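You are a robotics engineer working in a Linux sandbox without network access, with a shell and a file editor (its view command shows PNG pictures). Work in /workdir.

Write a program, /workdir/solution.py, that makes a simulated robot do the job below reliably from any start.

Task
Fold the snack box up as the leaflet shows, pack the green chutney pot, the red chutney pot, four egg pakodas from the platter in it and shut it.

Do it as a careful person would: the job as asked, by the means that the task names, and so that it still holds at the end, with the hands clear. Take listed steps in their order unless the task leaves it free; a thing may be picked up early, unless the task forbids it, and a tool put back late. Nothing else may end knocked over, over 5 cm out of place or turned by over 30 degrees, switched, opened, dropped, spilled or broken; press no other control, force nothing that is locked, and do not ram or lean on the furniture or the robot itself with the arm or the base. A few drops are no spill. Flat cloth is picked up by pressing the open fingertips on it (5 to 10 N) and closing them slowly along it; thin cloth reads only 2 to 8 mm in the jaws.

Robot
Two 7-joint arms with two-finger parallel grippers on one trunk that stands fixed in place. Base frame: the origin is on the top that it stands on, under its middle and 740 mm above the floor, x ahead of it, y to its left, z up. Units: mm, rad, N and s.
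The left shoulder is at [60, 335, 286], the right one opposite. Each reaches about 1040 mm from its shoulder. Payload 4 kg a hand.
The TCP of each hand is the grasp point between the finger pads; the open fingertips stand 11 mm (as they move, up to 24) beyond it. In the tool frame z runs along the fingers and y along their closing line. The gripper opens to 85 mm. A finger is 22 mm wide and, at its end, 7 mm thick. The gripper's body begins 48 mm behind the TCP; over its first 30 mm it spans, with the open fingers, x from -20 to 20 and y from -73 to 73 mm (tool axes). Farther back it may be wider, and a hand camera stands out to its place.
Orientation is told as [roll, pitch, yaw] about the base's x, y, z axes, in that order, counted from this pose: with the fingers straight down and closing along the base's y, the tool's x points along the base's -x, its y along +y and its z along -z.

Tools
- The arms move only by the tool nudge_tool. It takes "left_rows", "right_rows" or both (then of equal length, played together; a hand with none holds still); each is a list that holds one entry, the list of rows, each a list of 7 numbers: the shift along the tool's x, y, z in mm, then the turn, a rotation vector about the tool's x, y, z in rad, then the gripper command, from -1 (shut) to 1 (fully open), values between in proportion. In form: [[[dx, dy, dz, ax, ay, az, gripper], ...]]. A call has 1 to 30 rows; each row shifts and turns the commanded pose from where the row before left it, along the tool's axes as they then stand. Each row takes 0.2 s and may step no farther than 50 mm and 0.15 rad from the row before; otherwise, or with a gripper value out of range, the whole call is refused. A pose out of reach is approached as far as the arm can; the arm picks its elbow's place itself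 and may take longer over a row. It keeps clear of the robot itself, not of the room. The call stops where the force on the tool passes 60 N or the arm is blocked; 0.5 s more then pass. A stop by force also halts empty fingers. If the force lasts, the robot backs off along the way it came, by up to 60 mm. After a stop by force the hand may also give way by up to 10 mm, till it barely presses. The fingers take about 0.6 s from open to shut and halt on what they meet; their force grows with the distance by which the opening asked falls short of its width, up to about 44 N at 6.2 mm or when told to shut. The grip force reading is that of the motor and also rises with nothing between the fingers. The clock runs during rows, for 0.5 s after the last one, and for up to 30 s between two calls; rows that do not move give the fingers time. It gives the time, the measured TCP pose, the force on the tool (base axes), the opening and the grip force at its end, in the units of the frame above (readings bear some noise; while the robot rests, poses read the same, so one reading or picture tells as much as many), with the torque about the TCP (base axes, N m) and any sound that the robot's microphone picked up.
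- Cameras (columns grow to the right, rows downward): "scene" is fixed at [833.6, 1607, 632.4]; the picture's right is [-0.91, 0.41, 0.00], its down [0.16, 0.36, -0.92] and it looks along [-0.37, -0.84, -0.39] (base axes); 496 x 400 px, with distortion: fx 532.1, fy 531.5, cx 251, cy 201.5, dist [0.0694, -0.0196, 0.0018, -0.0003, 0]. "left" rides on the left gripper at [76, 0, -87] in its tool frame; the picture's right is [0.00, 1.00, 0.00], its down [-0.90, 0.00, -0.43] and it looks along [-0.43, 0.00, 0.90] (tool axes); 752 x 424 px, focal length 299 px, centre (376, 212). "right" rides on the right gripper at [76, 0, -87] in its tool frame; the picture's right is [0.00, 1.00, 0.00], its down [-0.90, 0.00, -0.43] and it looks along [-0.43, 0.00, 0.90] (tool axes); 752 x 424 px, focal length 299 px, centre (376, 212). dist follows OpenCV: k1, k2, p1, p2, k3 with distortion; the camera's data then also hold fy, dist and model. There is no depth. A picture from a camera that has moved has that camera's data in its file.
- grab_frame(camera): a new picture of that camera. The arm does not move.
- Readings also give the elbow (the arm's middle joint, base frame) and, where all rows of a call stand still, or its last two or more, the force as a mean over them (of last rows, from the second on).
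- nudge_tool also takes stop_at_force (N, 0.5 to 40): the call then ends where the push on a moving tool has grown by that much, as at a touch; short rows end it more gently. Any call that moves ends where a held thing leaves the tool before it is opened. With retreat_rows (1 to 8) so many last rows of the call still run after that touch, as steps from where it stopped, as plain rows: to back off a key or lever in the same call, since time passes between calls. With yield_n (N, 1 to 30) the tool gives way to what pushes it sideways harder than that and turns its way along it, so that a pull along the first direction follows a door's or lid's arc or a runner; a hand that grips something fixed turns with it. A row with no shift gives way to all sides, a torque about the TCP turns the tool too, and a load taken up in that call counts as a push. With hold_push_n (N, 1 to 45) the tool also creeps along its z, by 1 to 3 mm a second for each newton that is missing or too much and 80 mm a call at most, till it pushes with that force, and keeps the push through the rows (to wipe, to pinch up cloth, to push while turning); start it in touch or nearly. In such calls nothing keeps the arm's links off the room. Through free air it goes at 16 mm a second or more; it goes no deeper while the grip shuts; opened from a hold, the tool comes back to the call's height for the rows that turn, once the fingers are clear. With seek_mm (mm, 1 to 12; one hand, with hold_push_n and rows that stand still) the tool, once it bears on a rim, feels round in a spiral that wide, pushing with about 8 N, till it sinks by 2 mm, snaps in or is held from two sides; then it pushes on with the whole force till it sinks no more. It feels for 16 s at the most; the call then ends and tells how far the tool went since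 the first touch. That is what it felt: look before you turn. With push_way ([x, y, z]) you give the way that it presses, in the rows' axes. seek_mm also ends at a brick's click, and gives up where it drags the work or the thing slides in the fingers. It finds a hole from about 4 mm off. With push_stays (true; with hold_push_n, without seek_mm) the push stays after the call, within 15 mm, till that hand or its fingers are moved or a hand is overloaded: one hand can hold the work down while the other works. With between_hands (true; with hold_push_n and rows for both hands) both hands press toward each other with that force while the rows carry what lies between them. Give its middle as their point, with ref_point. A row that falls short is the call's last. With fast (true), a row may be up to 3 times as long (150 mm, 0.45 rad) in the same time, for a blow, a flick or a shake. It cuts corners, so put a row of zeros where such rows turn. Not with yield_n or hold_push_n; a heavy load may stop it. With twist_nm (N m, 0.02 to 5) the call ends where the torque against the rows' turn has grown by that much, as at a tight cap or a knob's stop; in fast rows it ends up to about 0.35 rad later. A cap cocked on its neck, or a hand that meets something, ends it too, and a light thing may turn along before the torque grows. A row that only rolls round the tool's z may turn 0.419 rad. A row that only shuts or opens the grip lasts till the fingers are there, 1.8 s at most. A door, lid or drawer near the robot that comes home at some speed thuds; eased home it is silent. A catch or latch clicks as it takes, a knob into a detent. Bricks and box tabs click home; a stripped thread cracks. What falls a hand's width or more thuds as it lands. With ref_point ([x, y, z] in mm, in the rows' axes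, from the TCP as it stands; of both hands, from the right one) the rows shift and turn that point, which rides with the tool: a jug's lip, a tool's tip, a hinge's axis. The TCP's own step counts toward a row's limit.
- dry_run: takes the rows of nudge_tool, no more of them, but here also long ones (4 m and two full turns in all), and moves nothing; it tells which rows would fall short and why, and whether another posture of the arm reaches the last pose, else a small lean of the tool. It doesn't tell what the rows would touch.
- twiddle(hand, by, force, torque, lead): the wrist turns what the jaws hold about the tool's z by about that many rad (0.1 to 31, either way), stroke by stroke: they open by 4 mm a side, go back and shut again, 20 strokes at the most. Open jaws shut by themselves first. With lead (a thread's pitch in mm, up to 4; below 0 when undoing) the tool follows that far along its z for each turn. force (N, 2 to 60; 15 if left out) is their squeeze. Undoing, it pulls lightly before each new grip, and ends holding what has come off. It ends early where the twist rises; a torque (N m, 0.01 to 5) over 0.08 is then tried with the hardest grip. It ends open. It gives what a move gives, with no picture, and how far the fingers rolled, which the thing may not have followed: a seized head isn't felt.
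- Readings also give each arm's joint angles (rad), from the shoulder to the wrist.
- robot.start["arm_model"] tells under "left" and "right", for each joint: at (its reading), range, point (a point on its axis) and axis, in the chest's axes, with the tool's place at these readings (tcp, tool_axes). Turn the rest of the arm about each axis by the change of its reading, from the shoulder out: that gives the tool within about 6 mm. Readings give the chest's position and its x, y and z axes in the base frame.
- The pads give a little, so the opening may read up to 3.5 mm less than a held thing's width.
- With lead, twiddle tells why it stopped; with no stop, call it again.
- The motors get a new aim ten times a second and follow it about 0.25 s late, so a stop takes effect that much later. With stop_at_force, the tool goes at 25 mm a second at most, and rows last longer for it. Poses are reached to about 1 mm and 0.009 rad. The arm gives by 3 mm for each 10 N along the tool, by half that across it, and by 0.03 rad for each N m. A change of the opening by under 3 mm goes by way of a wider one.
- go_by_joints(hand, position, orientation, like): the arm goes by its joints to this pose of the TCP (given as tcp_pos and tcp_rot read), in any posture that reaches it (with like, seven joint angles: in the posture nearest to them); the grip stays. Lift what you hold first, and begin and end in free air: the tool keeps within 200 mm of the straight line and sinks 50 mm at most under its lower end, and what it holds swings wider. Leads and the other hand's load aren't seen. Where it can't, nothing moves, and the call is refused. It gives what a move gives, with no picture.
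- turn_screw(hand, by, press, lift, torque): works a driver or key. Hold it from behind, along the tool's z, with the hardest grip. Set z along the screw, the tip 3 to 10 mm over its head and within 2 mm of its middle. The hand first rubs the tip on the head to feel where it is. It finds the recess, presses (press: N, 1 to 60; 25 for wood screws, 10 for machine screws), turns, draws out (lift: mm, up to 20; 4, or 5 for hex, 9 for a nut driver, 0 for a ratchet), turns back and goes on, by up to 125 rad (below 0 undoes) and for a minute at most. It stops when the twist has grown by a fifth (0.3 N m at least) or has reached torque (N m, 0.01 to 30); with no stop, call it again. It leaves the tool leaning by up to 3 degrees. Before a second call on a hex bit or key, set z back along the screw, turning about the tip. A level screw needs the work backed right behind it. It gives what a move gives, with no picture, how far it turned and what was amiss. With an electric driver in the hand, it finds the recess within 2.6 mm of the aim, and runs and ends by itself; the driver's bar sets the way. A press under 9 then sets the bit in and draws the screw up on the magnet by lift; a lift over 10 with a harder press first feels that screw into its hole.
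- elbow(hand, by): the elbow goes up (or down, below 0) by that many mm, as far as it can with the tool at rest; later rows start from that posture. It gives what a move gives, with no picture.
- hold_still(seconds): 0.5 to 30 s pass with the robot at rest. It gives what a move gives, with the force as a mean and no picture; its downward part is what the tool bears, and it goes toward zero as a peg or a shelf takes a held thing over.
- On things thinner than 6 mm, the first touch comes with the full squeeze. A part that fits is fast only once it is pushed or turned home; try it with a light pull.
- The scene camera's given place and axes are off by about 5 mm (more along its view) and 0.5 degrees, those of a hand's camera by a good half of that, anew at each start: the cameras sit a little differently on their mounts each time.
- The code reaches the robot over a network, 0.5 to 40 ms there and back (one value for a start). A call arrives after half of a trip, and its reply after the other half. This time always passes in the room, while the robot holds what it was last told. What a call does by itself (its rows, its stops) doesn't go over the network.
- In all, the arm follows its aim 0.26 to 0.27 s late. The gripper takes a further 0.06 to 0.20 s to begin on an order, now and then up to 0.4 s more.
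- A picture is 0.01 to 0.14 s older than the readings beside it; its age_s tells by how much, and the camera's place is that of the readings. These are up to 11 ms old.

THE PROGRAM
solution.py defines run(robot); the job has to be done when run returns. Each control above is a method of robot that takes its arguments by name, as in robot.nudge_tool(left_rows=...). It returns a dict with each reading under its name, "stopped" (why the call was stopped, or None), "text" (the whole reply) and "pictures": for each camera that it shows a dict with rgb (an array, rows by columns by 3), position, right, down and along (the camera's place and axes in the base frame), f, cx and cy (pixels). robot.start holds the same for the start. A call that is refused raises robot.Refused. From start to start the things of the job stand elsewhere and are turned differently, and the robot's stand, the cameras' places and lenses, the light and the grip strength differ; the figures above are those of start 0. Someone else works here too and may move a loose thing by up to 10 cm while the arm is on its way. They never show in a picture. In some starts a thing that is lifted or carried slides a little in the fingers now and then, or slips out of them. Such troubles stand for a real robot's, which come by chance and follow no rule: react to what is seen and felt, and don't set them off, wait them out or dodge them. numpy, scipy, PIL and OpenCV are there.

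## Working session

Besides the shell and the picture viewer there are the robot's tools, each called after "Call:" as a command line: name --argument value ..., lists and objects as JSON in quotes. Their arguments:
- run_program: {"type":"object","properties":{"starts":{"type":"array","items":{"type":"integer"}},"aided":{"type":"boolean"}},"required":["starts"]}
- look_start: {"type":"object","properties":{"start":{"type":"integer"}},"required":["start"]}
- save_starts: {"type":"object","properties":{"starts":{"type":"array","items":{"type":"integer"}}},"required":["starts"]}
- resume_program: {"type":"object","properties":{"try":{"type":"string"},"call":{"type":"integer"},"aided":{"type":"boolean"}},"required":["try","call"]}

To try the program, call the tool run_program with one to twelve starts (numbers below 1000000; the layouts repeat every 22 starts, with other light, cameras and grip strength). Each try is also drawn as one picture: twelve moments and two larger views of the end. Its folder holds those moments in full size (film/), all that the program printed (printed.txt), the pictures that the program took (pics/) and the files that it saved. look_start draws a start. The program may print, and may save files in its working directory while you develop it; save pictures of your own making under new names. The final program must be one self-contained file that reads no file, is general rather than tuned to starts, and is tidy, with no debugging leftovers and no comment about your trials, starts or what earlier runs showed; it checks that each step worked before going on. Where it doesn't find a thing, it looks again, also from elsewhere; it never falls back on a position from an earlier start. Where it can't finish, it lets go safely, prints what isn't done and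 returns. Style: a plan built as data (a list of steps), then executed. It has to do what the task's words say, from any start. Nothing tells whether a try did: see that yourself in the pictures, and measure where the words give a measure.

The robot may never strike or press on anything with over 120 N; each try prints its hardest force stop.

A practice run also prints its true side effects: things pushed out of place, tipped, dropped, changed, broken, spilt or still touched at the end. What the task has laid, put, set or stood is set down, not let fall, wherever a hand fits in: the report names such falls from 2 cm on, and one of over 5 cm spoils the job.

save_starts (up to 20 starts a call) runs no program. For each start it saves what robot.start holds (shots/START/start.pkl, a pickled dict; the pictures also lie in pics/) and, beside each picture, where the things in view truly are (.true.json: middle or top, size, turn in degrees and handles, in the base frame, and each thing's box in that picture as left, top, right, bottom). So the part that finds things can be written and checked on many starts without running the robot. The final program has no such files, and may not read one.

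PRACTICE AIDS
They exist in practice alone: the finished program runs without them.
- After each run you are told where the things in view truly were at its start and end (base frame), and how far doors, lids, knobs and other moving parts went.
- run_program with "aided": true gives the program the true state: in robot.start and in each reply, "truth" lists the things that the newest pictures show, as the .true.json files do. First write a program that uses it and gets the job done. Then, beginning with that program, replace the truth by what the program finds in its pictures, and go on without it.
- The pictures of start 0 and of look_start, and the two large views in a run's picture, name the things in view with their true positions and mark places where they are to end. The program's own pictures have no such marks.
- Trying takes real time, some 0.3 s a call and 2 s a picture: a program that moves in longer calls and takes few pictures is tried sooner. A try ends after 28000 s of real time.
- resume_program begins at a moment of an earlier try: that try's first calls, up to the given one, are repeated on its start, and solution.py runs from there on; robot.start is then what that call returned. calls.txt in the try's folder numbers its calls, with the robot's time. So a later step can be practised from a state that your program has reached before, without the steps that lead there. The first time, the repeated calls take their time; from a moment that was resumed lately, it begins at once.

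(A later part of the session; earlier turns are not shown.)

```bash
cd /workdir; ls; ls dev dev/parts; wc -l dev/parts/*.py dev/*.py; cat dev/parts/a_model.py
```

```text
dev
pics
runs
shots
solution.py
start0
dev:
__pycache__
aid.py
base.py
blank.png
box.png
kin.py
leaf0.png
leaf1.png
leaf2.png
leaf3.png
leaf4.png
leaf5.png
lib.py
log.sh
ov.py
parts
s1.py
s2.py
s3.py
scenes0.png
scenes1.png
sheet.png
sheet.py
t1.py
t2.py
t3.py
top0.png
top1.png

dev/parts:
a_model.py
b_strokes.py
c_motion.py
e_job.py
  298 dev/parts/a_model.py
  232 dev/parts/b_strokes.py
  145 dev/parts/c_motion.py
  112 dev/parts/e_job.py
   62 dev/aid.py
  112 dev/base.py
   36 dev/kin.py
   25 dev/lib.py
   21 dev/ov.py
   17 dev/s1.py
   17 dev/s2.py
   27 dev/s3.py
   17 dev/sheet.py
   29 dev/t1.py
   27 dev/t2.py
    4 dev/t3.py
 1181 total
"""Folds the snack box, packs two chutney pots and four pakodas in it and shuts it.

Lengths are in mm and angles in degrees unless a name says otherwise. The box frame has its origin under the
middle of the box's floor, u toward the front wall, v toward the right wall and z up.
"""
from dataclasses import dataclass, field, replace
from itertools import product

import cv2
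import numpy as np
from scipy import ndimage, optimize
from scipy.spatial import ConvexHull
from scipy.spatial.transform import Rotation

HANDS = ('left', 'right')
U, V, UP = np.eye(3)


class Trouble(Exception):
    """A step could not be done."""


def other(hand):
    return 'right' if hand == 'left' else 'left'


def sin(deg):
    return np.sin(np.radians(deg))


def cos(deg):
    return np.cos(np.radians(deg))


def unit(vector):
    return np.asarray(vector, float) / np.linalg.norm(vector, axis=-1, keepdims=True)


def level(azimuth):
    return np.array([cos(azimuth), sin(azimuth), 0.0])


def wrap(deg):
    return (deg + 180) % 360 - 180


def turn(axis, deg):
    return Rotation.from_rotvec(np.radians(deg) * unit(axis)).as_matrix()


def tool_axes(z, x):
    """The tool's axes with the fingers along z and the camera as near to the side x as can be."""
    z = unit(z)
    x = unit(x - z * (z @ x))
    return np.column_stack([x, np.cross(z, x), z])


def pose(position, axes=np.eye(3)):
    matrix = np.eye(4)
    matrix[:3, :3], matrix[:3, 3] = axes, position
    return matrix


def flat_pose(x, y, heading):
    return pose([x, y, 0], turn(UP, heading))


def heading_of(matrix):
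    return np.degrees(np.arctan2(matrix[1, 0], matrix[0, 0]))


def shifted(matrix, shift):
    return pose(shift) @ matrix


def carry(matrix, points):
    """Points [..., n, 3] given in the frames matrix [..., 4, 4], told in the outer frame."""
    return points @ np.swapaxes(matrix[..., :3, :3], -1, -2) + matrix[..., None, :3, 3]


# ---------------------------------------------------------------- the blank

CARD = 3.2


@dataclass(frozen=True)
class Panel:
    parent: str
    hinge: np.ndarray       # middle of the crease, on the flat blank
    out: np.ndarray         # the way from the crease across the panel
    width: float
    outline: np.ndarray     # corners at half the card's thickness


def make_panels():
    def panel(parent, hinge, out, outline):
        outline = np.array([[u, v, CARD / 2] for u, v in outline])
        hinge = np.array([*hinge, CARD / 2])
        return Panel(parent, hinge, out, ((outline - hinge) @ out).max(), outline)

    def strip(parent, start, end, half_start, half_end):
        corners = [(start, -half_start), (end, -half_end), (end, half_end), (start, half_start)]
        return panel(parent, (start, 0), np.sign(end - start) * U, corners)

    panels = {'floor': strip('', -91.4, 91.4, 86.5, 86.5),
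              'front wall': strip('floor', 91.4, 144.5, 86.5, 86.5),
              'wall top': strip('front wall', 144.5, 151.3, 82.5, 82.5),
              'inner wall': strip('wall top', 151.3, 201, 82, 80.5),
              'back wall': strip('floor', -91.4, -145, 86.5, 86.5),
              'lid': strip('back wall', -145, -317, 81.5, 81.5),
              'lid flap': strip('lid', -317, -362, 75, 66)}
    wall = [(-88, 86.5), (88, 86.5), (88, 139.5), (-88, 139.5)]
    ear = [(88, 88.5), (147, 88.5), (147, 128), (128, 137.5), (88, 137.5)]
    wing = [(-151, 81.5), (-155, 95), (-165, 108), (-180, 119), (-200, 126.5), (-293, 126.5), (-310, 81.5)]
    for side, sv in (('left', -1), ('right', 1)):
        panels[f'{side} wall'] = panel('floor', (0, 86.5 * sv), sv * V, [(u, v * sv) for u, v in wall])
        panels[f'{side} wing'] = panel('lid', (-246, 81.5 * sv), sv * V, [(u, v * sv) for u, v in wing])
        for end, su in (('front', 1), ('back', -1)):
            corners = [(u * su, v * sv) for u, v in ear]
            panels[f'{side} {end} ear'] = panel(f'{side} wall', (88 * su, 113 * sv), su * U, corners)
    return panels


PANELS = make_panels()


def panel_frames(angles):
    """For each panel, the move that takes it from the flat blank to where the crease angles put it."""
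    frames = {'floor': np.eye(4)}
    for name, panel in PANELS.items():
        if panel.parent:
            axes = turn(np.cross(panel.out, UP), angles.get(name, 0))
            frames[name] = frames[panel.parent] @ pose(panel.hinge - axes @ panel.hinge, axes)
    return frames


def family(name):
    """A panel and all that hang on it."""
    return {name}.union(*(family(child) for child, panel in PANELS.items() if panel.parent == name))


def card_gap(centres, radii, angles, skip=()):
    """The least gap between spheres [..., n] in the box frame and the panels that stand off the table."""
    gap = np.full(centres.shape[:-2], 99.0)
    for name, frame in panel_frames(angles).items():
        outline = PANELS[name].outline
        if name not in skip and carry(frame, outline)[:, 2].max() > 8:
            local = carry(np.linalg.inv(frame), centres)
            distance = np.linalg.norm(local - np.clip(local, outline.min(0), outline.max(0)), axis=-1)
            gap = np.minimum(gap, (distance - radii).min(-1) - CARD / 2)
    return gap


def rim_points(angles, step=25):
    """Points along the edges of all panels, in the box frame."""
    points = []
    for name, frame in panel_frames(angles).items():
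        corners = carry(frame, PANELS[name].outline)
        for start, end in zip(corners, np.roll(corners, -1, 0)):
            points.append(np.linspace(start, end, int(np.linalg.norm(end - start) / step) + 1, endpoint=False))
    return np.vstack(points)


# ---------------------------------------------------------------- the robot

SHOULDER = {'left': np.array([60.0, 330, 286]), 'right': np.array([60.0, -330, 286])}
JOINT_SIGNS = {'left': np.array([-1, 1, 1, 1, 1, 1, 1]), 'right': np.array([1, 1, -1, 1, -1, 1, -1])}
ELBOW_SWIVEL = {'left': 0.0, 'right': 0.0}     # how far each arm keeps its elbow from the top
UPPER_ARM, FOREARM, WRIST = 420.8, 314.4, 309.5
FULL_OPENING = 85.0
FINGER_HALF_WIDTH, FINGER_THICKNESS = 11.0, 7.0
GIVE_ALONG, GIVE_ACROSS = 0.3, 0.62     # mm that the fingertip gives for each newton
HALF_TURN = np.diag([-1.0, -1, 1])
ARM_RADII = np.array([58.0, 58, 62, 52, 52])
HAND_RADII = np.array([11.0, 13, 18, 22, 20] * 2 + [42, 42, 30, 22, 48, 46, 58])
STAND = np.array([[x, y, z, r] for x, y, z, r in
                  [(0, 0, 25, 52), (42, 0, 60, 36), (-60, 0, 60, 42), (-130, 0, 860, 85)]
                  + [(-0.22 * z, 0, z, 38) for z in range(120, 800, 60)]
                  + [(60, y, z, 50) for y in (-330, 330) for z in (20, 70, 120, 170)]
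                  + [(60, y, z, 66) for y in (-330, 330) for z in (230, 286)]], float)


def fingertip(opening):
    """How far the fingertips stand beyond the TCP."""
    return np.sqrt(57.06 ** 2 - (opening / 2 - 6.5) ** 2) - 33.36


def hand_spheres(opening):
    """Centres, in the tool frame, of the spheres of HAND_RADII: fingers, body, camera and wrist."""
    half, tip = opening / 2, fingertip(opening)
    finger = [(half + 3, tip - 11), (half + 6, tip - 32), (half + 17, tip - 52), (40 + half / 4, -66),
              (half / 2 + 8, -38)]
    return np.array([(0, side * y, z) for side in (-1, 1) for y, z in finger]
                    + [(0, 0, -85), (0, 0, -125), (78, 0, -97), (48, 0, -122), (0, 0, -178), (0, 0, -240),
                       (0, 0, -WRIST)], float)


def yaw_pitch(yaw, pitch):
    cy, sy, cp, sp = np.cos(yaw), np.sin(yaw), np.cos(pitch), np.sin(pitch)
    rows = [cy * cp, -sy, cy * sp, sy * cp, cy, sy * sp, -sp, 0 * sp, cp]
    return np.stack(rows, -1).reshape(*np.shape(yaw), 3, 3)


def arm_plane(hand, swing, rise):
    """Axes with z from the shoulder to the wrist and the elbow toward -x."""
    return yaw_pitch(swing, np.pi / 2 - rise) @ turn(UP, ELBOW_SWIVEL[hand])


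def elbow_angles(span):
    """The angles (rad) that the upper arm and the forearm make with the line from shoulder to wrist."""
    span = np.clip(span, 120, UPPER_ARM + FOREARM - 0.1)
    return (np.arccos((span ** 2 + UPPER_ARM ** 2 - FOREARM ** 2) / (2 * span * UPPER_ARM)),
            np.arccos((span ** 2 + FOREARM ** 2 - UPPER_ARM ** 2) / (2 * span * FOREARM)))


def posture_for(hand, tool):
    """The wrist's swing, rise and span from the shoulder and its three joint angles (rad, mm) at the tool poses,
    and the room in mm that is left to the arm's limits."""
    wrist = tool[..., :3, 3] - WRIST * tool[..., :3, 2] - SHOULDER[hand]
    span, out = np.linalg.norm(wrist, axis=-1), np.linalg.norm(wrist[..., :2], axis=-1)
    swing, rise = np.arctan2(wrist[..., 1], wrist[..., 0]), np.arctan2(wrist[..., 2], out)
    forearm = arm_plane(hand, swing, rise) @ yaw_pitch(0 * span, elbow_angles(span)[1])
    rest = np.swapaxes(forearm, -1, -2) @ tool[..., :3, :3] @ HALF_TURN
    twist = np.arctan2(rest[..., 1, 2], rest[..., 0, 2])
    bend = np.arccos(np.clip(rest[..., 2, 2], -1, 1))
    roll = np.arctan2(rest[..., 2, 1], -rest[..., 2, 0])
    spare = np.min([2.9 - abs(swing), 2.5 - abs(twist), bend - 0.15, 2.0 - bend, 2.9 - abs(roll)], 0)
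    room = np.min([span - 250, 726 - span, out - 200, 150 * spare], 0)
    return np.stack([swing, rise, span, twist, bend, roll], -1), room


def tool_for(hand, posture):
    swing, rise, span, twist, bend, roll = np.moveaxis(posture, -1, 0)
    plane = arm_plane(hand, swing, rise)
    forearm = plane @ yaw_pitch(0 * span, elbow_angles(span)[1])
    axes = forearm @ yaw_pitch(twist, bend) @ yaw_pitch(roll, 0 * roll) @ HALF_TURN
    tool = np.zeros((*np.shape(swing), 4, 4))
    tool[..., :3, :3], tool[..., 3, 3] = axes, 1
    tool[..., :3, 3] = SHOULDER[hand] + span[..., None] * plane[..., 2] + WRIST * axes[..., 2]
    return tool


def arm_spheres(hand, posture):
    """Centres of the spheres of ARM_RADII, along the upper arm and the forearm."""
    plane, span = arm_plane(hand, posture[..., 0], posture[..., 1]), posture[..., 2:3]
    angle = elbow_angles(span)[0]
    elbow = UPPER_ARM * (np.cos(angle) * plane[..., 2] - np.sin(angle) * plane[..., 0])
    forearm = span * plane[..., 2] - elbow
    return SHOULDER[hand] + np.stack([0.36 * elbow, 0.68 * elbow, elbow, elbow + 0.35 * forearm,
                                      elbow + 0.68 * forearm], -2)


def sphere_gap(first, first_radii, second, second_radii):
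    """The least gap between two sets of spheres [..., n, 3] and [..., m, 3]."""
    squares = ((first ** 2).sum(-1)[..., :, None] + (second ** 2).sum(-1)[..., None, :]
               - 2 * first @ np.swapaxes(second, -1, -2))
    return (np.sqrt(np.maximum(squares, 0)) - np.reshape(first_radii, (-1, 1)) - second_radii).min((-1, -2))


# ---------------------------------------------------------------- the things around the box

PLATTER = np.array([82.5, 125.0, 12.0])     # half width, half length, height
FOOD_HEIGHT = 27.0
LEAFLET = np.array([210.0, 96.5, 265.0])    # half length, half depth, height; its face leans back by 30 degrees
HEADROOM = 745.0                            # shelves may hang this low on the leaflet's side of the table


@dataclass
class Room:
    leaflet: np.ndarray
    platter: np.ndarray
    table: np.ndarray = None    # half planes that bound a part of the table known to be there

    def loose_gap(self, centres, radii):
        """The least gap between spheres and the leaflet or the platter with its food."""
        x, y, z = np.moveaxis(carry(np.linalg.inv(self.leaflet), centres), -1, 0)
        face = z * sin(30) - (y + LEAFLET[1]) * cos(30)
        section = np.max([face, y - LEAFLET[1], z - LEAFLET[2]], 0)
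        ends = abs(x) - LEAFLET[0]
        leaflet = np.where((section > 0) & (ends > 0), np.hypot(section, ends), np.maximum(section, ends))
        beyond = abs(carry(np.linalg.inv(self.platter), centres)) - PLATTER - FOOD_HEIGHT * UP
        platter = np.linalg.norm(np.maximum(beyond, 0), axis=-1) + np.minimum(beyond.max(-1), 0)
        return (np.minimum(leaflet, platter) - radii).min(-1)

    def freedom(self, hand, tool, spheres):
        """The room, in mm, that an arm has at these tool poses, and the centres of all its spheres."""
        posture, room = posture_for(hand, tool)
        grip, arm = carry(tool, spheres), arm_spheres(hand, posture)
        whole, radii = np.concatenate([grip, arm], -2), np.r_[HAND_RADII, ARM_RADII]
        depth = carry(np.linalg.inv(self.leaflet), arm)[..., 1]
        overhead = np.maximum(HEADROOM - ARM_RADII - arm[..., 2], -200 - depth).min(-1)
        room = np.min([room, overhead, self.loose_gap(whole, radii) - 8,
                       sphere_gap(grip, HAND_RADII, STAND[:, :3], STAND[:, 3]) - 10], 0)
        return room, whole

    def on_table(self, points):
        """How far the outermost of the points lies inside the known table."""
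        return -(points[..., :2] @ self.table[:, :2].T + self.table[:, 2]).max((-1, -2))
```

```bash
cd /workdir; cat dev/parts/b_strokes.py
```

```text
# ---------------------------------------------------------------- strokes: hand paths in the box frame

STRUT_FORCE = 17.0      # push along a flat flap that lets friction lift its edge
HOLD_OPENING = 50.0
HOVER = 72.0            # fingertip height that clears the standing walls


def leaning(lean, azimuth, camera):
    """Tool axes with the wrist leant toward an azimuth and the camera toward the way given."""
    return tool_axes(-cos(lean) * UP - sin(lean) * level(azimuth), camera)


def tip_reach(axes, way, opening=0.0):
    """How far the corners of the fingertips stand out from their middle along a way."""
    return FINGER_HALF_WIDTH * abs(axes[:, 0] @ way) + (opening / 2 + FINGER_THICKNESS) * abs(axes[:, 1] @ way)


def tip_pose(tip, axes, opening=0.0):
    """The tool pose that puts the middle of the fingertips at a point."""
    return pose(tip - fingertip(opening) * axes[:, 2], axes)


def give(axes, force):
    """How far beyond the fingertip's place the aim has to lie for it to push with a force."""
    along = axes[:, 2] * (axes[:, 2] @ force)
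    return GIVE_ALONG * along + GIVE_ACROSS * (force - along)


def corner_path(panel, along, axes, corners):
    """Poses that lead the shut fingers' inner lower corner through (distance from the crease, height) pairs."""
    origin = panel.hinge * [1, 1, 0] + along * np.cross(panel.out, UP)
    offset = tip_reach(axes, panel.out) * panel.out + tip_reach(axes, UP) * UP
    return np.array([tip_pose(origin + d * panel.out + z * UP + offset, axes) for d, z in corners])


def lifting_corners(width, until, force=STRUT_FORCE, step=4.0):
    """The fingers come down beside a flat flap, bear on its edge and take it up by friction."""
    corners = [(width + 7, 30), (width + 7, 10), (width + 7, -1), (width + 2, -2), (width - 0.3 * force, -3.5)]
    for angle in np.arange(0, until + 0.1, step):
        corners.append(((width - GIVE_ACROSS * force) * cos(angle),
                        (width - GIVE_ALONG * force) * sin(angle) - 0.18 * force * cos(angle)))
    return corners


def face_corner(radius, angle):
    """A point on the outer face of a flap that stands at an angle."""
    return radius * cos(angle) + CARD / 2 * sin(angle), CARD / 2 + radius * sin(angle) - CARD / 2 * cos(angle)


def folding_corners(width, until):
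    """Lifts a flat flap, slides down its outer face, bends it over to an angle and lets it spring back."""
    radius = width - 12
    corners = lifting_corners(width, 48)
    corners += [(width * cos(angle) - 4, height * radius) for angle, height in ((58, 0.82), (68, 0.86), (79, 0.93))]
    corners += [face_corner(radius, angle) for angle in np.linspace(90, until, 9)]
    corners += [face_corner(radius, angle) for angle in np.linspace(until, 75, 5)[1:]]
    return corners + [(radius * cos(75) + 8, HOVER)]


@dataclass
class Choices:
    """Ways to do one hand's part of a stroke."""
    paths: np.ndarray       # [way, moment, 4, 4]
    openings: np.ndarray    # [moment]
    costs: np.ndarray
    along: np.ndarray = None
    keys: np.ndarray = field(init=False)
    spheres: np.ndarray = field(init=False)

    def __post_init__(self):
        moments = np.unique(np.linspace(0, len(self.openings) - 1, 7).round().astype(int))
        self.keys = self.paths[:, moments]
        self.spheres = np.array([hand_spheres(opening) for opening in self.openings[moments]])

    def clear_of(self, states, skip=()):
        """The ways that keep the hand off the standing panels."""
        centres = carry(self.keys, self.spheres)
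        gap = np.min([card_gap(centres, HAND_RADII, angles, skip).min(-1) for angles in states], 0)
        keep = (gap > 3) & ((centres[..., 10:, 2] - HAND_RADII[10:]).min((-1, -2)) > 12)
        return Choices(self.paths[keep], self.openings, self.costs[keep],
                       None if self.along is None else self.along[keep])


def flap_choices(name, corners, places):
    """The shut fingers work on a flap with their narrow side; the hand may lean along the crease only."""
    panel = PANELS[name]
    crease = np.cross(panel.out, UP)
    paths, costs, spots = [], [], []
    for along, lean, side in product(places, (0, -12, 12, -24, 24, -34, 34), (1, -1)):
        axes = tool_axes(-cos(lean) * UP - sin(lean) * crease, side * panel.out)
        paths.append(corner_path(panel, along, axes, corners))
        costs.append(0.15 * abs(lean) + 0.03 * abs(along))
        spots.append(panel.hinge @ crease + along)
    return Choices(np.array(paths), np.zeros(len(corners)), np.array(costs), np.array(spots))


def ear_choices(name, start, until):
    """The shut fingers sweep an ear round its upright crease."""
    su, sv = np.sign(PANELS[name].hinge[:2])
    crease = np.array([88 * su, 86.5 * sv, 44])
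    sweep = [start - 38, *np.linspace(start - 25, until, 12), until - 30, until - 60]
    paths, costs = [], []
    leans = [(0, 0), *product((14, 26), range(0, 360, 45))]
    for (lean, azimuth), camera in product(leans, range(0, 360, 60)):
        axes = leaning(lean, azimuth, level(camera))
        tips = []
        for angle in sweep:
            ear, face = su * cos(angle) * U - sv * sin(angle) * V, su * sin(angle) * U + sv * cos(angle) * V
            tips.append(crease + 45 * ear + (CARD / 2 + tip_reach(axes, face)) * face + 12 * axes[:, 2])
        tips = [tips[0] + (HOVER - 32) * UP, *tips, tips[-1] + (HOVER - 32) * UP]
        paths.append([tip_pose(tip, axes) for tip in tips])
        costs.append(0.25 * lean)
    return Choices(np.array(paths), np.zeros(len(sweep) + 2), np.array(costs))


def roll_choices(wall_angle):
    """The outer finger takes the front wall upright while the inner one rolls the inner wall down and in."""
    #         wall angle, outer finger's gap to the wall top, its depth below it, opening, tilt outward
    moments = [(wall_angle, 14, -55, 56, 20), (wall_angle, 14, -30, 56, 20), (wall_angle, 12, -15, 56, 20),
               (wall_angle, 10, 0, 54, 20), (wall_angle, 6, 10, 50, 20)]
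    moments += [(angle, 0, 12, 46, 20) for angle in np.linspace(wall_angle, 92, 6)]
    moments += [(92, 0, depth, opening, tilt) for depth, opening, tilt in
                ((13, 46, 14), (15, 46, 8), (18, 46, 3), (22, 42, 0), (27, 38, 0), (32, 34, 0), (36, 28, 0),
                 (39, 22, 0), (41, 16, 0), (42, 10, 0), (42, 4, 0), (42, 4, 0), (42, 4, 0))]
    paths, costs = [], []
    for lean, side in product((0, -12, 12, -24, 24), (1, -1)):
        path = []
        for angle, gap, depth, opening, tilt in moments:
            axes = turn(V, tilt) @ tool_axes(-cos(lean) * UP - sin(lean) * V, side * V)
            inward, down = turn(V, tilt) @ -U, turn(V, tilt) @ -UP
            distance, height = face_corner(54.7, angle)
            outer = np.array([91.4 + distance, 0, height]) - gap * inward + depth * down
            middle = outer + max(opening, 10) / 2 * inward + FINGER_HALF_WIDTH * abs(sin(lean)) * UP
            path.append(tip_pose(middle, axes, max(opening, 10)))
        paths.append(path)
        costs.append(0.3 * abs(lean))
    return Choices(np.array(paths), np.array([moment[3] for moment in moments], float), np.array(costs))


def pinch_choices(spots, across, depth=26.0):
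    """The fingers pinch an upright wall from above at one of some spots on its top edge."""
    along = np.cross(across, UP)
    paths, costs = [], []
    for spot, lean, side in product(spots, (0, -12, 12, -24, 24, -34, 34), (1, -1)):
        axes = tool_axes(-cos(lean) * UP - sin(lean) * along, side * along)
        paths.append([tip_pose(spot + rise * UP + depth * axes[:, 2], axes) for rise in (depth + 18, 0)])
        costs.append(0.15 * abs(lean))
    return Choices(np.array(paths), np.array([36.0, 36.0]), np.array(costs))


def holding_choices(name):
    """Both fingertips press a panel on the table."""
    outline = PANELS[name].outline
    middle, half = outline.mean(0), np.ptp(outline, axis=0) / 2
    stances = [leaning(0, 0, level(camera)) for camera in range(0, 360, 45)]
    stances += [leaning(lean, azimuth, side * level(azimuth))
                for lean, azimuth, side in product((15, 28), range(0, 360, 30), (1, -1))]
    paths, costs = [], []
    for du, dv, axes in product((-54, -27, 0, 27, 54), (-50, -25, 0, 25, 50), stances):
        if all(abs(d) + tip_reach(axes, way, HOLD_OPENING) < half @ way - 9 for d, way in ((du, U), (dv, V))):
            tip = middle + [du, dv, CARD / 2 + tip_reach(axes, UP)]
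            paths.append([tip_pose(tip, axes, HOLD_OPENING)])
            costs.append(0.15 * np.degrees(np.arccos(min(1, -axes[2, 2]))))
    return Choices(np.array(paths), np.array([HOLD_OPENING]), np.array(costs))


# ---------------------------------------------------------------- who does a stroke, and how

ENOUGH_ROOM = 22.0
BODY_RADII = np.r_[HAND_RADII, ARM_RADII]


@dataclass
class Pick:
    score: float
    room: float
    hand: str
    work: int
    hold: int = None


class Stroke:
    """One hand's work on the box, with the other hand holding a panel down if one is named."""

    def __init__(self, work, states, moved=(), held=None, force=0.0, line=None, peak=None):
        self.work, self.force, self.hold, self.peak = work.clear_of(states, moved), force, None, peak
        if held:
            self.hold = holding_choices(held).clear_of(states)
            worker = carry(self.work.keys, self.work.spheres)[:, :, 3:]
            holder = carry(self.hold.keys, self.hold.spheres)[:, 0, 3:]
            radii = HAND_RADII[3:]
            self.apart = np.array([sphere_gap(way.reshape(-1, 3), np.tile(radii, len(way)), holder, radii)
                                   for way in worker]) - 8
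            self.costs = self.work.costs[:, None] + self.hold.costs
            if line is not None:
                tips = carry(self.hold.keys[:, 0], fingertip(HOLD_OPENING) * UP[None])[:, 0]
                offset = abs(self.work.along[:, None] - tips @ line)
                self.apart = np.where(offset < 32, self.apart, -99)
                self.costs = self.costs + 0.15 * offset

    def best(self, room, place, extra=None, beat=-np.inf):
        """The best choice of hands and stances with the box at a place, if its score beats the one given.
        extra(hand, tools) adds a cost for getting to the first poses."""
        found = None
        for hand in HANDS:
            tools = place @ self.work.keys
            free, body = room.freedom(hand, tools, self.work.spheres)
            free = np.minimum(free.min(-1), ENOUGH_ROOM)
            costs = extra(hand, tools[:, 0]) if extra else 0 * free
            if (free - self.work.costs - costs).max(initial=-np.inf) <= beat:
                continue
            if self.hold is None:
                scores = free - self.work.costs - costs
                work = int(scores.argmax())
                found, beat = Pick(scores[work], free[work], hand, work), scores[work]
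                continue
            tools = place @ self.hold.keys
            hold_free, hold_body = room.freedom(other(hand), tools, self.hold.spheres)
            costs = self.costs + costs[:, None] + (extra(other(hand), tools[:, 0]) if extra else 0)
            free = np.minimum(np.minimum(free[:, None], hold_free[:, 0]), self.apart)
            scores = free - costs + 3 * np.minimum(free, 0)
            order = np.argsort(-scores, axis=None)[:400]
            for work, hold in zip(*np.unravel_index(order, scores.shape)):
                if scores[work, hold] <= beat:
                    break
                gap = min(free[work, hold], sphere_gap(body[work], BODY_RADII, hold_body[hold], BODY_RADII).min() - 8)
                score = gap - costs[work, hold] + 3 * min(gap, 0)
                if score > beat:
                    found, beat = Pick(score, gap, hand, work, hold), score
        return found
```

```bash
cd /workdir; cat dev/parts/c_motion.py dev/parts/e_job.py
```

```text
# ---------------------------------------------------------------- moving the arms

DOWN_POSE = np.diag([-1.0, 1, -1])


class Arms:
    """Sends rows to the robot and keeps track of what each hand was last told."""

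    def __init__(self, robot):
        self.robot = robot
        self.reading = dict(robot.start)
        self.aim = {hand: self.tool(hand) for hand in HANDS}
        self.opening = {hand: min(self.reading[f'{hand}_opening'], FULL_OPENING) for hand in HANDS}
        self.pressing = {}

    def tool(self, hand):
        axes = Rotation.from_euler('xyz', self.reading[f'{hand}_tcp_rot']).as_matrix() @ DOWN_POSE
        return pose(self.reading[f'{hand}_tcp_pos'], axes)

    def force(self, hand):
        return np.array(self.reading[f'{hand}_ft_force'])

    def width(self, hand):
        return self.reading[f'{hand}_opening']

    def note(self, reply):
        self.reading.update(reply)
        return reply

    def play(self, paths, openings=None, stride=40.0, swing=0.14, **options):
        """Leads the hands through equally many poses each; returns why the robot stopped, if it did."""
        paths, openings = dict(paths), dict(openings or {})
        count = len(next(iter(paths.values())))
        for hand in self.pressing:
            paths.setdefault(hand, [self.aim[hand]] * count)
        openings = {hand: np.broadcast_to(openings.get(hand, self.opening[hand]), count) for hand in paths}
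        rows, aims = {hand: [] for hand in paths}, {hand: [self.aim[hand]] for hand in paths}
        for k in range(count):
            shifts = {hand: path[k][:3, 3] - aims[hand][-1][:3, 3] for hand, path in paths.items()}
            turns = {hand: Rotation.from_matrix(aims[hand][-1][:3, :3].T @ path[k][:3, :3]).as_rotvec()
                     for hand, path in paths.items()}
            parts = int(max(max(np.linalg.norm(shifts[hand]) / stride, np.linalg.norm(turns[hand]) / swing)
                            for hand in paths)) + 1
            for hand, _ in product(paths, range(parts)):
                last = aims[hand][-1]
                shift, twist = last[:3, :3].T @ shifts[hand] / parts, turns[hand] / parts
                rows[hand].append([*shift.tolist(), *twist.tolist(), float(2 * openings[hand][k] / FULL_OPENING - 1)])
                aims[hand].append(last @ pose(shift, Rotation.from_rotvec(twist).as_matrix()))
        total = len(next(iter(rows.values())))
        for first in range(0, total, 30):
            last = min(first + 30, total)
            reply = self.note(self.robot.nudge_tool(**{f'{hand}_rows': [rows[hand][first:last]] for hand in paths},
                                                    **options))
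            for hand in paths:
                self.aim[hand] = self.tool(hand) if reply['stopped'] else aims[hand][last]
                self.opening[hand] = (rows[hand][last - 1][6] + 1) / 2 * FULL_OPENING
            if reply['stopped']:
                return reply['stopped']
        return None

    def follow(self, paths, openings=None, **options):
        stopped = self.play(paths, openings, **options)
        if stopped:
            raise Trouble(f'the arm stopped: {stopped}')

    def settle(self):
        """Takes the poses that free hands have reached as their aims."""
        for hand in HANDS:
            if hand not in self.pressing:
                self.aim[hand] = self.tool(hand)

    def raise_elbow(self, hand, tool):
        """Goes to a pose by the joints, into the elbow-up posture that the planning assumes. An upper arm that
        starts bent backward stays so, since it might meet a shelf on its way through the upright."""
        now = self.reading[f'{hand}_joint angles']
        backward = now[1] < 0
        ELBOW_SWIVEL[hand] = 78.0 * np.sign(now[2]) * JOINT_SIGNS[hand][2] * -1 if backward else 0.0
        posture = posture_for(hand, tool)[0]
        elbow = arm_spheres(hand, posture)[2] - SHOULDER[hand]
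        swing, lift = np.arctan2(elbow[1], elbow[0]), np.arccos(elbow[2] / UPPER_ARM)
        like = np.r_[swing, lift, 0, sum(elbow_angles(posture[2])), posture[3:]] * JOINT_SIGNS[hand]
        if backward:
            like[:3] = like[0] + np.copysign(np.pi, now[0]), -lift, np.copysign(1.75, now[2])
        angles = Rotation.from_matrix(tool[:3, :3] @ DOWN_POSE).as_euler('xyz')
        self.note(self.robot.go_by_joints(hand=hand, position=tool[:3, 3].tolist(), orientation=angles.tolist(),
                                          like=like.tolist()))
        self.settle()


def travel_time(hand, start, tools):
    """A rough time in s from one pose to others."""
    change = abs(posture_for(hand, tools)[0] - posture_for(hand, start)[0])
    return (change * [2, 2, 0.004, 1, 1, 0.8]).max(-1)


def plan_route(room, box, angles, starts, goals, openings, rng):
    """Paths for both hands from their starts to their goals that keep clear of everything."""
    to_box = np.linalg.inv(box)
    moving = [hand for hand in HANDS if hand in goals]

    def gaps(tools):
        bodies, found = [], []
        for hand in HANDS:
            free, body = room.freedom(hand, tools[hand], hand_spheres(openings[hand]))
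            bodies.append(body)
            if hand in moving:
                found += [free, card_gap(carry(to_box, body), BODY_RADII, angles) - 4,
                          (body[..., 2] - BODY_RADII).min(-1) - 20]
        return np.array([*found, sphere_gap(bodies[0], BODY_RADII, bodies[1], BODY_RADII) - 8])

    def through(stations):
        tools = {hand: [] for hand in HANDS}
        for start, end in zip(stations, stations[1:]):
            ends = {hand: posture_for(hand, np.array([start[hand], end[hand]]))[0] for hand in HANDS}
            count = int(max(max(travel_time(hand, start[hand], end[hand]) / 0.2,
                                np.linalg.norm(end[hand][:3, 3] - start[hand][:3, 3]) / 55) for hand in HANDS)) + 1
            for hand in HANDS:
                tools[hand] += list(tool_for(hand, np.linspace(*ends[hand], 2 * count + 1)[1:]))
        return {hand: np.array(path) for hand, path in tools.items()}

    goals = {**starts, **goals}
    needed = np.minimum(gaps({hand: np.array([starts[hand], goals[hand]]) for hand in HANDS}).min(-1) - 3, 0)
    routes = []
    for attempt in range(400):
        if routes and attempt > routes[0][0] + 12:
            break
        size = min(attempt / 40, 1) + 0.3
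        stations = [starts]
        offsets = {hand: size * np.r_[rng.normal(0, 80, 2), rng.uniform(0, 200)] for hand in moving}
        for part in [(), (0.5,), (0, 1)][0 if attempt == 0 else 1 + attempt % 2]:
            station = dict(starts)
            for hand in moving:
                ends = posture_for(hand, np.array([starts[hand], goals[hand]]))[0]
                station[hand] = shifted(tool_for(hand, ends[0] + part * (ends[1] - ends[0])), offsets[hand])
            stations.append(station)
        tools = through([*stations, goals])
        if (gaps(tools).min(-1) >= needed).all():
            routes.append((attempt, {hand: tools[hand][1::2] for hand in moving}))
            if attempt == 0:
                break
    if not routes:
        raise Trouble('no free way for the hands')
    return min((route for _, route in routes), key=lambda route: len(route[moving[0]]))


# ---------------------------------------------------------------- the job

def hovering(tool, opening):
    """The pose straight above, with the fingertips over the walls."""
    tip = tool[2, 3] + fingertip(opening) * tool[2, 2] - tip_reach(tool[:3, :3], UP, opening)
    return shifted(tool, max(0, HOVER - tip) * UP)


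def fold_stroke(name, angles, until, held, places):
    panel = PANELS[name]
    states = [angles, {**angles, name: 90}, {**angles, name: min(until, 150)}]
    return Stroke(flap_choices(name, folding_corners(panel.width, until), places), states, family(name), held, 40,
                  np.cross(panel.out, UP), peak=-5)


class Job:
    def __init__(self, robot):
        self.robot, self.arms = robot, Arms(robot)
        self.rng = np.random.default_rng(0)
        self.room = self.box = None
        self.angles = {}

    def travel(self, goals, openings=None):
        arms = self.arms
        arms.settle()
        starts = {hand: arms.tool(hand) for hand in HANDS}
        openings = {**arms.opening, **(openings or {})}
        widest = {hand: max(openings[hand], arms.opening[hand]) for hand in HANDS}
        route = plan_route(self.room, self.box, self.angles, starts, goals, widest, self.rng)
        arms.follow(route, openings, stride=75, swing=0.3, fast=True)

    def let_go(self):
        """Lifts a hand that holds the box down."""
        arms = self.arms
        for hand, seat in list(arms.pressing.items()):
            arms.play({hand: [shifted(seat, 4 * UP)] * 2})
            arms.follow({hand: [hovering(seat, HOLD_OPENING)]}, {hand: HOLD_OPENING + 6})
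            del arms.pressing[hand]

    def get_ready(self, stroke):
        """Picks hands and stances for a stroke and takes the hands there."""
        arms = self.arms

        def extra(hand, tools):
            seat = arms.pressing.get(hand, arms.tool(hand))
            stays = abs(tools - seat)[:, :3].max(1) @ [40, 40, 40, 1] < 6
            return np.where(stays, -3, 1.5 * travel_time(hand, seat, tools))

        pick = stroke.best(self.room, self.box, extra)
        if pick is None or pick.room < -6:
            raise Trouble('the hands have no room there')
        worker, holder = pick.hand, other(pick.hand)
        path = self.box @ stroke.work.paths[pick.work]
        goals = {worker: hovering(path[0], stroke.work.openings[0])}
        openings = {worker: stroke.work.openings[0]}
        if stroke.hold:
            seat = self.box @ stroke.hold.paths[pick.hold, 0]
            if holder not in arms.pressing or extra(holder, seat[None])[0] >= 0:
                goals[holder], openings[holder] = hovering(seat, HOLD_OPENING), HOLD_OPENING
        if holder in goals or not stroke.hold:
            self.let_go()
        self.travel(goals, openings)
        return pick

    def hold_down(self, stroke, pick):
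        arms, holder = self.arms, other(pick.hand)
        path = []
        if holder not in arms.pressing:
            arms.settle()
            arms.pressing[holder] = self.box @ stroke.hold.paths[pick.hold, 0]
            path = [shifted(arms.pressing[holder], rise * UP) for rise in (12, 4, 0)]
        seat = arms.pressing[holder]
        push = give(seat[:3, :3], -stroke.force * UP)
        arms.follow({holder: path + [shifted(seat, push / 2), shifted(seat, push)]})

    def perform(self, stroke):
        pick = self.get_ready(stroke)
        self.hold_down(stroke, pick)
        hand, path, openings = pick.hand, self.box @ stroke.work.paths[pick.work], stroke.work.openings
        self.arms.follow({hand: path[:stroke.peak]}, {hand: openings[:stroke.peak]})
        if stroke.peak:
            self.push_home(hand)
            self.arms.follow({hand: path[stroke.peak:]}, {hand: openings[stroke.peak:]})
        return pick

    def push_home(self, hand):
        """Makes up for the arm's give, till the fingertip stands where it was sent."""
        arms, tip = self.arms, fingertip(0) * UP[None]
        wanted = carry(arms.aim[hand], tip)[0]
        for _ in range(3):
            missing = wanted - carry(arms.tool(hand), tip)[0]
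            if np.linalg.norm(missing) < 1.8 or np.linalg.norm(arms.force(hand)) > 28:
                break
            arms.follow({hand: [shifted(arms.aim[hand], 1.3 * missing)]})


def ear_stroke(name, angles, until):
    return Stroke(ear_choices(name, min(angles.get(name, 0), 40), until), [angles, {**angles, name: 90}], {name},
                  'floor', 15, peak=-3)


def front_wall_stroke(angles):
    work = flap_choices('front wall', [*lifting_corners(57.5, 90, 13, 5), (8, 58), (30, 58), (45, 58), (55, HOVER)],
                        (-50, -25, 0, 25, 50))
    return Stroke(work, [angles, {**angles, 'front wall': 90}], family('front wall'), 'floor', 35, np.cross(U, UP))


def roll_stroke(angles):
    return Stroke(roll_choices(angles['front wall']), [angles, {**angles, 'front wall': 90}], family('front wall'),
                  'floor', 25)
```

```bash
cd /workdir; cat dev/lib.py dev/aid.py solution.py dev/log.sh
```

```text
import glob,pickle,json,time,sys,os
_src=''.join(open(f).read() for f in sorted(glob.glob('/workdir/dev/parts/*.py')))
open('/tmp/built_%d.py'%os.getuid(),'w').write(_src)
exec(compile(_src,'/tmp/built_%d.py'%os.getuid(),'exec'))
np.set_printoptions(precision=1,suppress=True,linewidth=200)
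def truths(n):
    T={}
    for f in glob.glob(f'/workdir/shots/{n}/pics/*.true.json'):
        for x in json.load(open(f))['things']: T[x['name']]=x
    return T
def tpose(x,dy=0): return flat_pose(*x['centre'][:2],x['yaw']+dy)
def layouts():
    out={}
    for f in glob.glob('/workdir/shots/*/pics/*.true.json'):
        for x in json.load(open(f))['things']: out.setdefault(int(f.split('/')[3])%22,{})[x['name']]=x
    out[1].setdefault('snack box leaflet',{'centre':[-190,200,0],'yaw':93}); out[13].setdefault('snack box leaflet',{'centre':[460,130,0],'yaw':-130})
    return out
def known_table(box,leaflet,platter):
    c=np.array([[1,1,0],[1,-1,0],[-1,1,0],[-1,-1,0]])
    a=np.array([level(d) for d in range(0,360,45)])*45
    pts=np.vstack([carry(box,c*[150,90,0]),carry(leaflet,c*LEAFLET),carry(platter,c*PLATTER),a,a+SHOULDER['left'],a+SHOULDER['right']])
    return ConvexHull(pts[:,:2]).equations
def world(n):
    T=layouts()[n%22]; box=tpose(T['snack box'],-90); l=tpose(T['snack box leaflet']); p=tpose(T['platter'])
    return box,Room(l,p,known_table(box,l,p))
exec(open('/workdir/dev/lib.py').read())
T0=time.time()
class Spy:
    """logs calls"""
    def __init__(s,robot): s.r=robot; s.start=robot.start; s.Refused=robot.Refused; s.job=None; s.n=0; s.quiet=False; s.truth={}; s.np=0
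    def __getattr__(s,k):
        f=getattr(s.r,k)
        def g(**kw):
            r=f(**kw); s.n+=1
            if k=='grab_frame':
                s.np+=1; p=r['pictures'][kw['camera']]
                cv2.imwrite(f"p{s.np:02d}_{kw['camera']}.png",p['rgb'][:,:,::-1]); pickle.dump({**p,'truth':r.get('truth'),'reading':{a:b for a,b in r.items() if a not in('pictures','truth')}},open(f"p{s.np:02d}_{kw['camera']}.pkl",'wb'))
                t=r.get('truth') or []; s.seen=t['things'] if isinstance(t,dict) else t
                for x in s.seen: s.truth[x['name']]=x
            elif k!='dry_run':
                pickle.dump({a:b for a,b in r.items() if a!='pictures'},open('log.pkl','ab'))
                odd=[l[:140] for l in r['text'].split('\n') if l and not l.startswith(('left_','right_','clock','chest','left joints','right joints','stopped'))]
                if not s.quiet or odd or r['stopped']:
                    o=f"#{s.n} t{r['clock']:.0f}"
                    B=s.job.box if s.job is not None and s.job.box is not None else np.eye(4)
                    for h in HANDS:
                        if h+'_rows' in kw or kw.get('hand')==h or k=='hold_still':
                            R=Rotation.from_euler('xyz',r[h+'_tcp_rot']).as_matrix()@DOWN_POSE
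                            tp=carry(np.linalg.inv(B),(np.array(r[h+'_tcp_pos'])+R[:,2]*fingertip(r[h+'_opening']))[None])[0]
                            F=B[:3,:3].T@r[h+'_ft_force']
                            o+=f" | {h[0].upper()} {tp[0]:.0f},{tp[1]:.0f},{tp[2]:.0f} F{F[0]:.0f},{F[1]:.0f},{F[2]:.0f} w{r[h+'_opening']:.0f} de{np.linalg.norm(arm_spheres(h,posture_for(h,pose(r[h+'_tcp_pos'],R))[0])[2]-r[h+'_elbow']):.0f}"
                    print(o,(r['stopped'] or '')[:100],*odd)
            return r
        return g
def truth_box(spy):
    """box pose from hinge pivots and axes"""
    b=spy.truth['snack box']; M=tpose(b,-90); A=[np.zeros(2)]; Bp=[b['centre'][:2]]
    ang=truth_angles(spy); F=panel_frames(ang)
    for x in spy.seen:
        n=x['name'][10:].replace('side','wall').replace('lid wing','wing').replace('lid front flap','lid flap')
        if n in('left wall','right wall','front wall','back wall','lid','lid flap','inner wall') and 'pivot' in x:
            A.append(carry(F[n],PANELS[n].hinge[None])[0,:2]); Bp.append(x['pivot'][:2])
    A=np.array(A); Bp=np.array(Bp,float)
    if len(A)>2 and np.abs(carry(M,np.c_[A,0*A[:,0]])[:,:2]-Bp).max()<8:
        a=A-A.mean(0); c=Bp-Bp.mean(0); h=np.degrees(np.arctan2((a[:,0]*c[:,1]-a[:,1]*c[:,0]).sum(),(a*c).sum()))
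        t=Bp.mean(0)-turn(UP,h)[:2,:2]@A.mean(0); M=flat_pose(*t,h)
    return M
def truth_angles(spy):
    return {k[10:].replace('side','wall').replace('lid wing','wing').replace('lid front flap','lid flap'):x['now'] for k,x in spy.truth.items() if 'now' in x}
def start_job(robot,n):
    spy=Spy(robot)
    if 'left_tcp_pos' not in robot.start or 'right_tcp_pos' not in robot.start: spy.start=spy.hold_still(seconds=0.5)
    ELBOW_SWIVEL['right']=-78. if spy.start['right_joint angles'][1]<0 and n%22 not in(1,4,9) else 0.
    j=Job(spy); spy.job=j; j.box,j.room=world(n)
    return j,spy
def peek(j,cam,tag=''):
    spy=j.robot; spy.grab_frame(camera=cam); old=j.box
    if any(x['name']=='snack box' for x in spy.seen): j.box=truth_box(spy)
    d=np.linalg.inv(old)@j.box; a=truth_angles(spy); ch={k:round(v) for k,v in a.items() if abs(v-j.angles.get(k,0))>1.5}
    j.angles.update(a)
    print(f'>> {tag} #{spy.n} moved {d[0,3]:.1f},{d[1,3]:.1f},{heading_of(d):.1f} tilt',spy.truth.get('snack box',{}).get('tilt'),ch,f'[{time.time()-T0:.0f}s]')
def home(j):
    for h in HANDS:
        t=j.arms.tool(h); p=t[:3,3].copy(); d=p-SHOULDER[h]; az=np.degrees(np.arctan2(d[1],d[0]))
        if h=='right':
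            j.arms.follow({h:[shifted(t,[-40,40,330-p[2]])]}); az=75; p=SHOULDER[h]+500*level(az); p[2]=330
        j.arms.raise_elbow(h,pose(p,tool_axes(-UP,level(az))))
exec(open('/workdir/dev/aid.py').read())
def run(robot):
    j,spy=start_job(robot,8)
    home(j); peek(j,'scene')
    for w in('left wall','right wall'):
        p=j.perform(fold_stroke(w,j.angles,153,'floor',(-54,-27,0,27,54))); peek(j,p.hand,w)
    for w in('left front ear','right front ear'):
        p=j.perform(ear_stroke(w,j.angles,140)); peek(j,p.hand,w)
    p=j.perform(fold_stroke('inner wall',j.angles,165,'floor',(-20,0,20))); peek(j,p.hand,'inner')
d=$(ls -dt /workdir/runs/* | head -1); cut -c1-${1:-130} $d/printed.txt | head -${2:-200}
```

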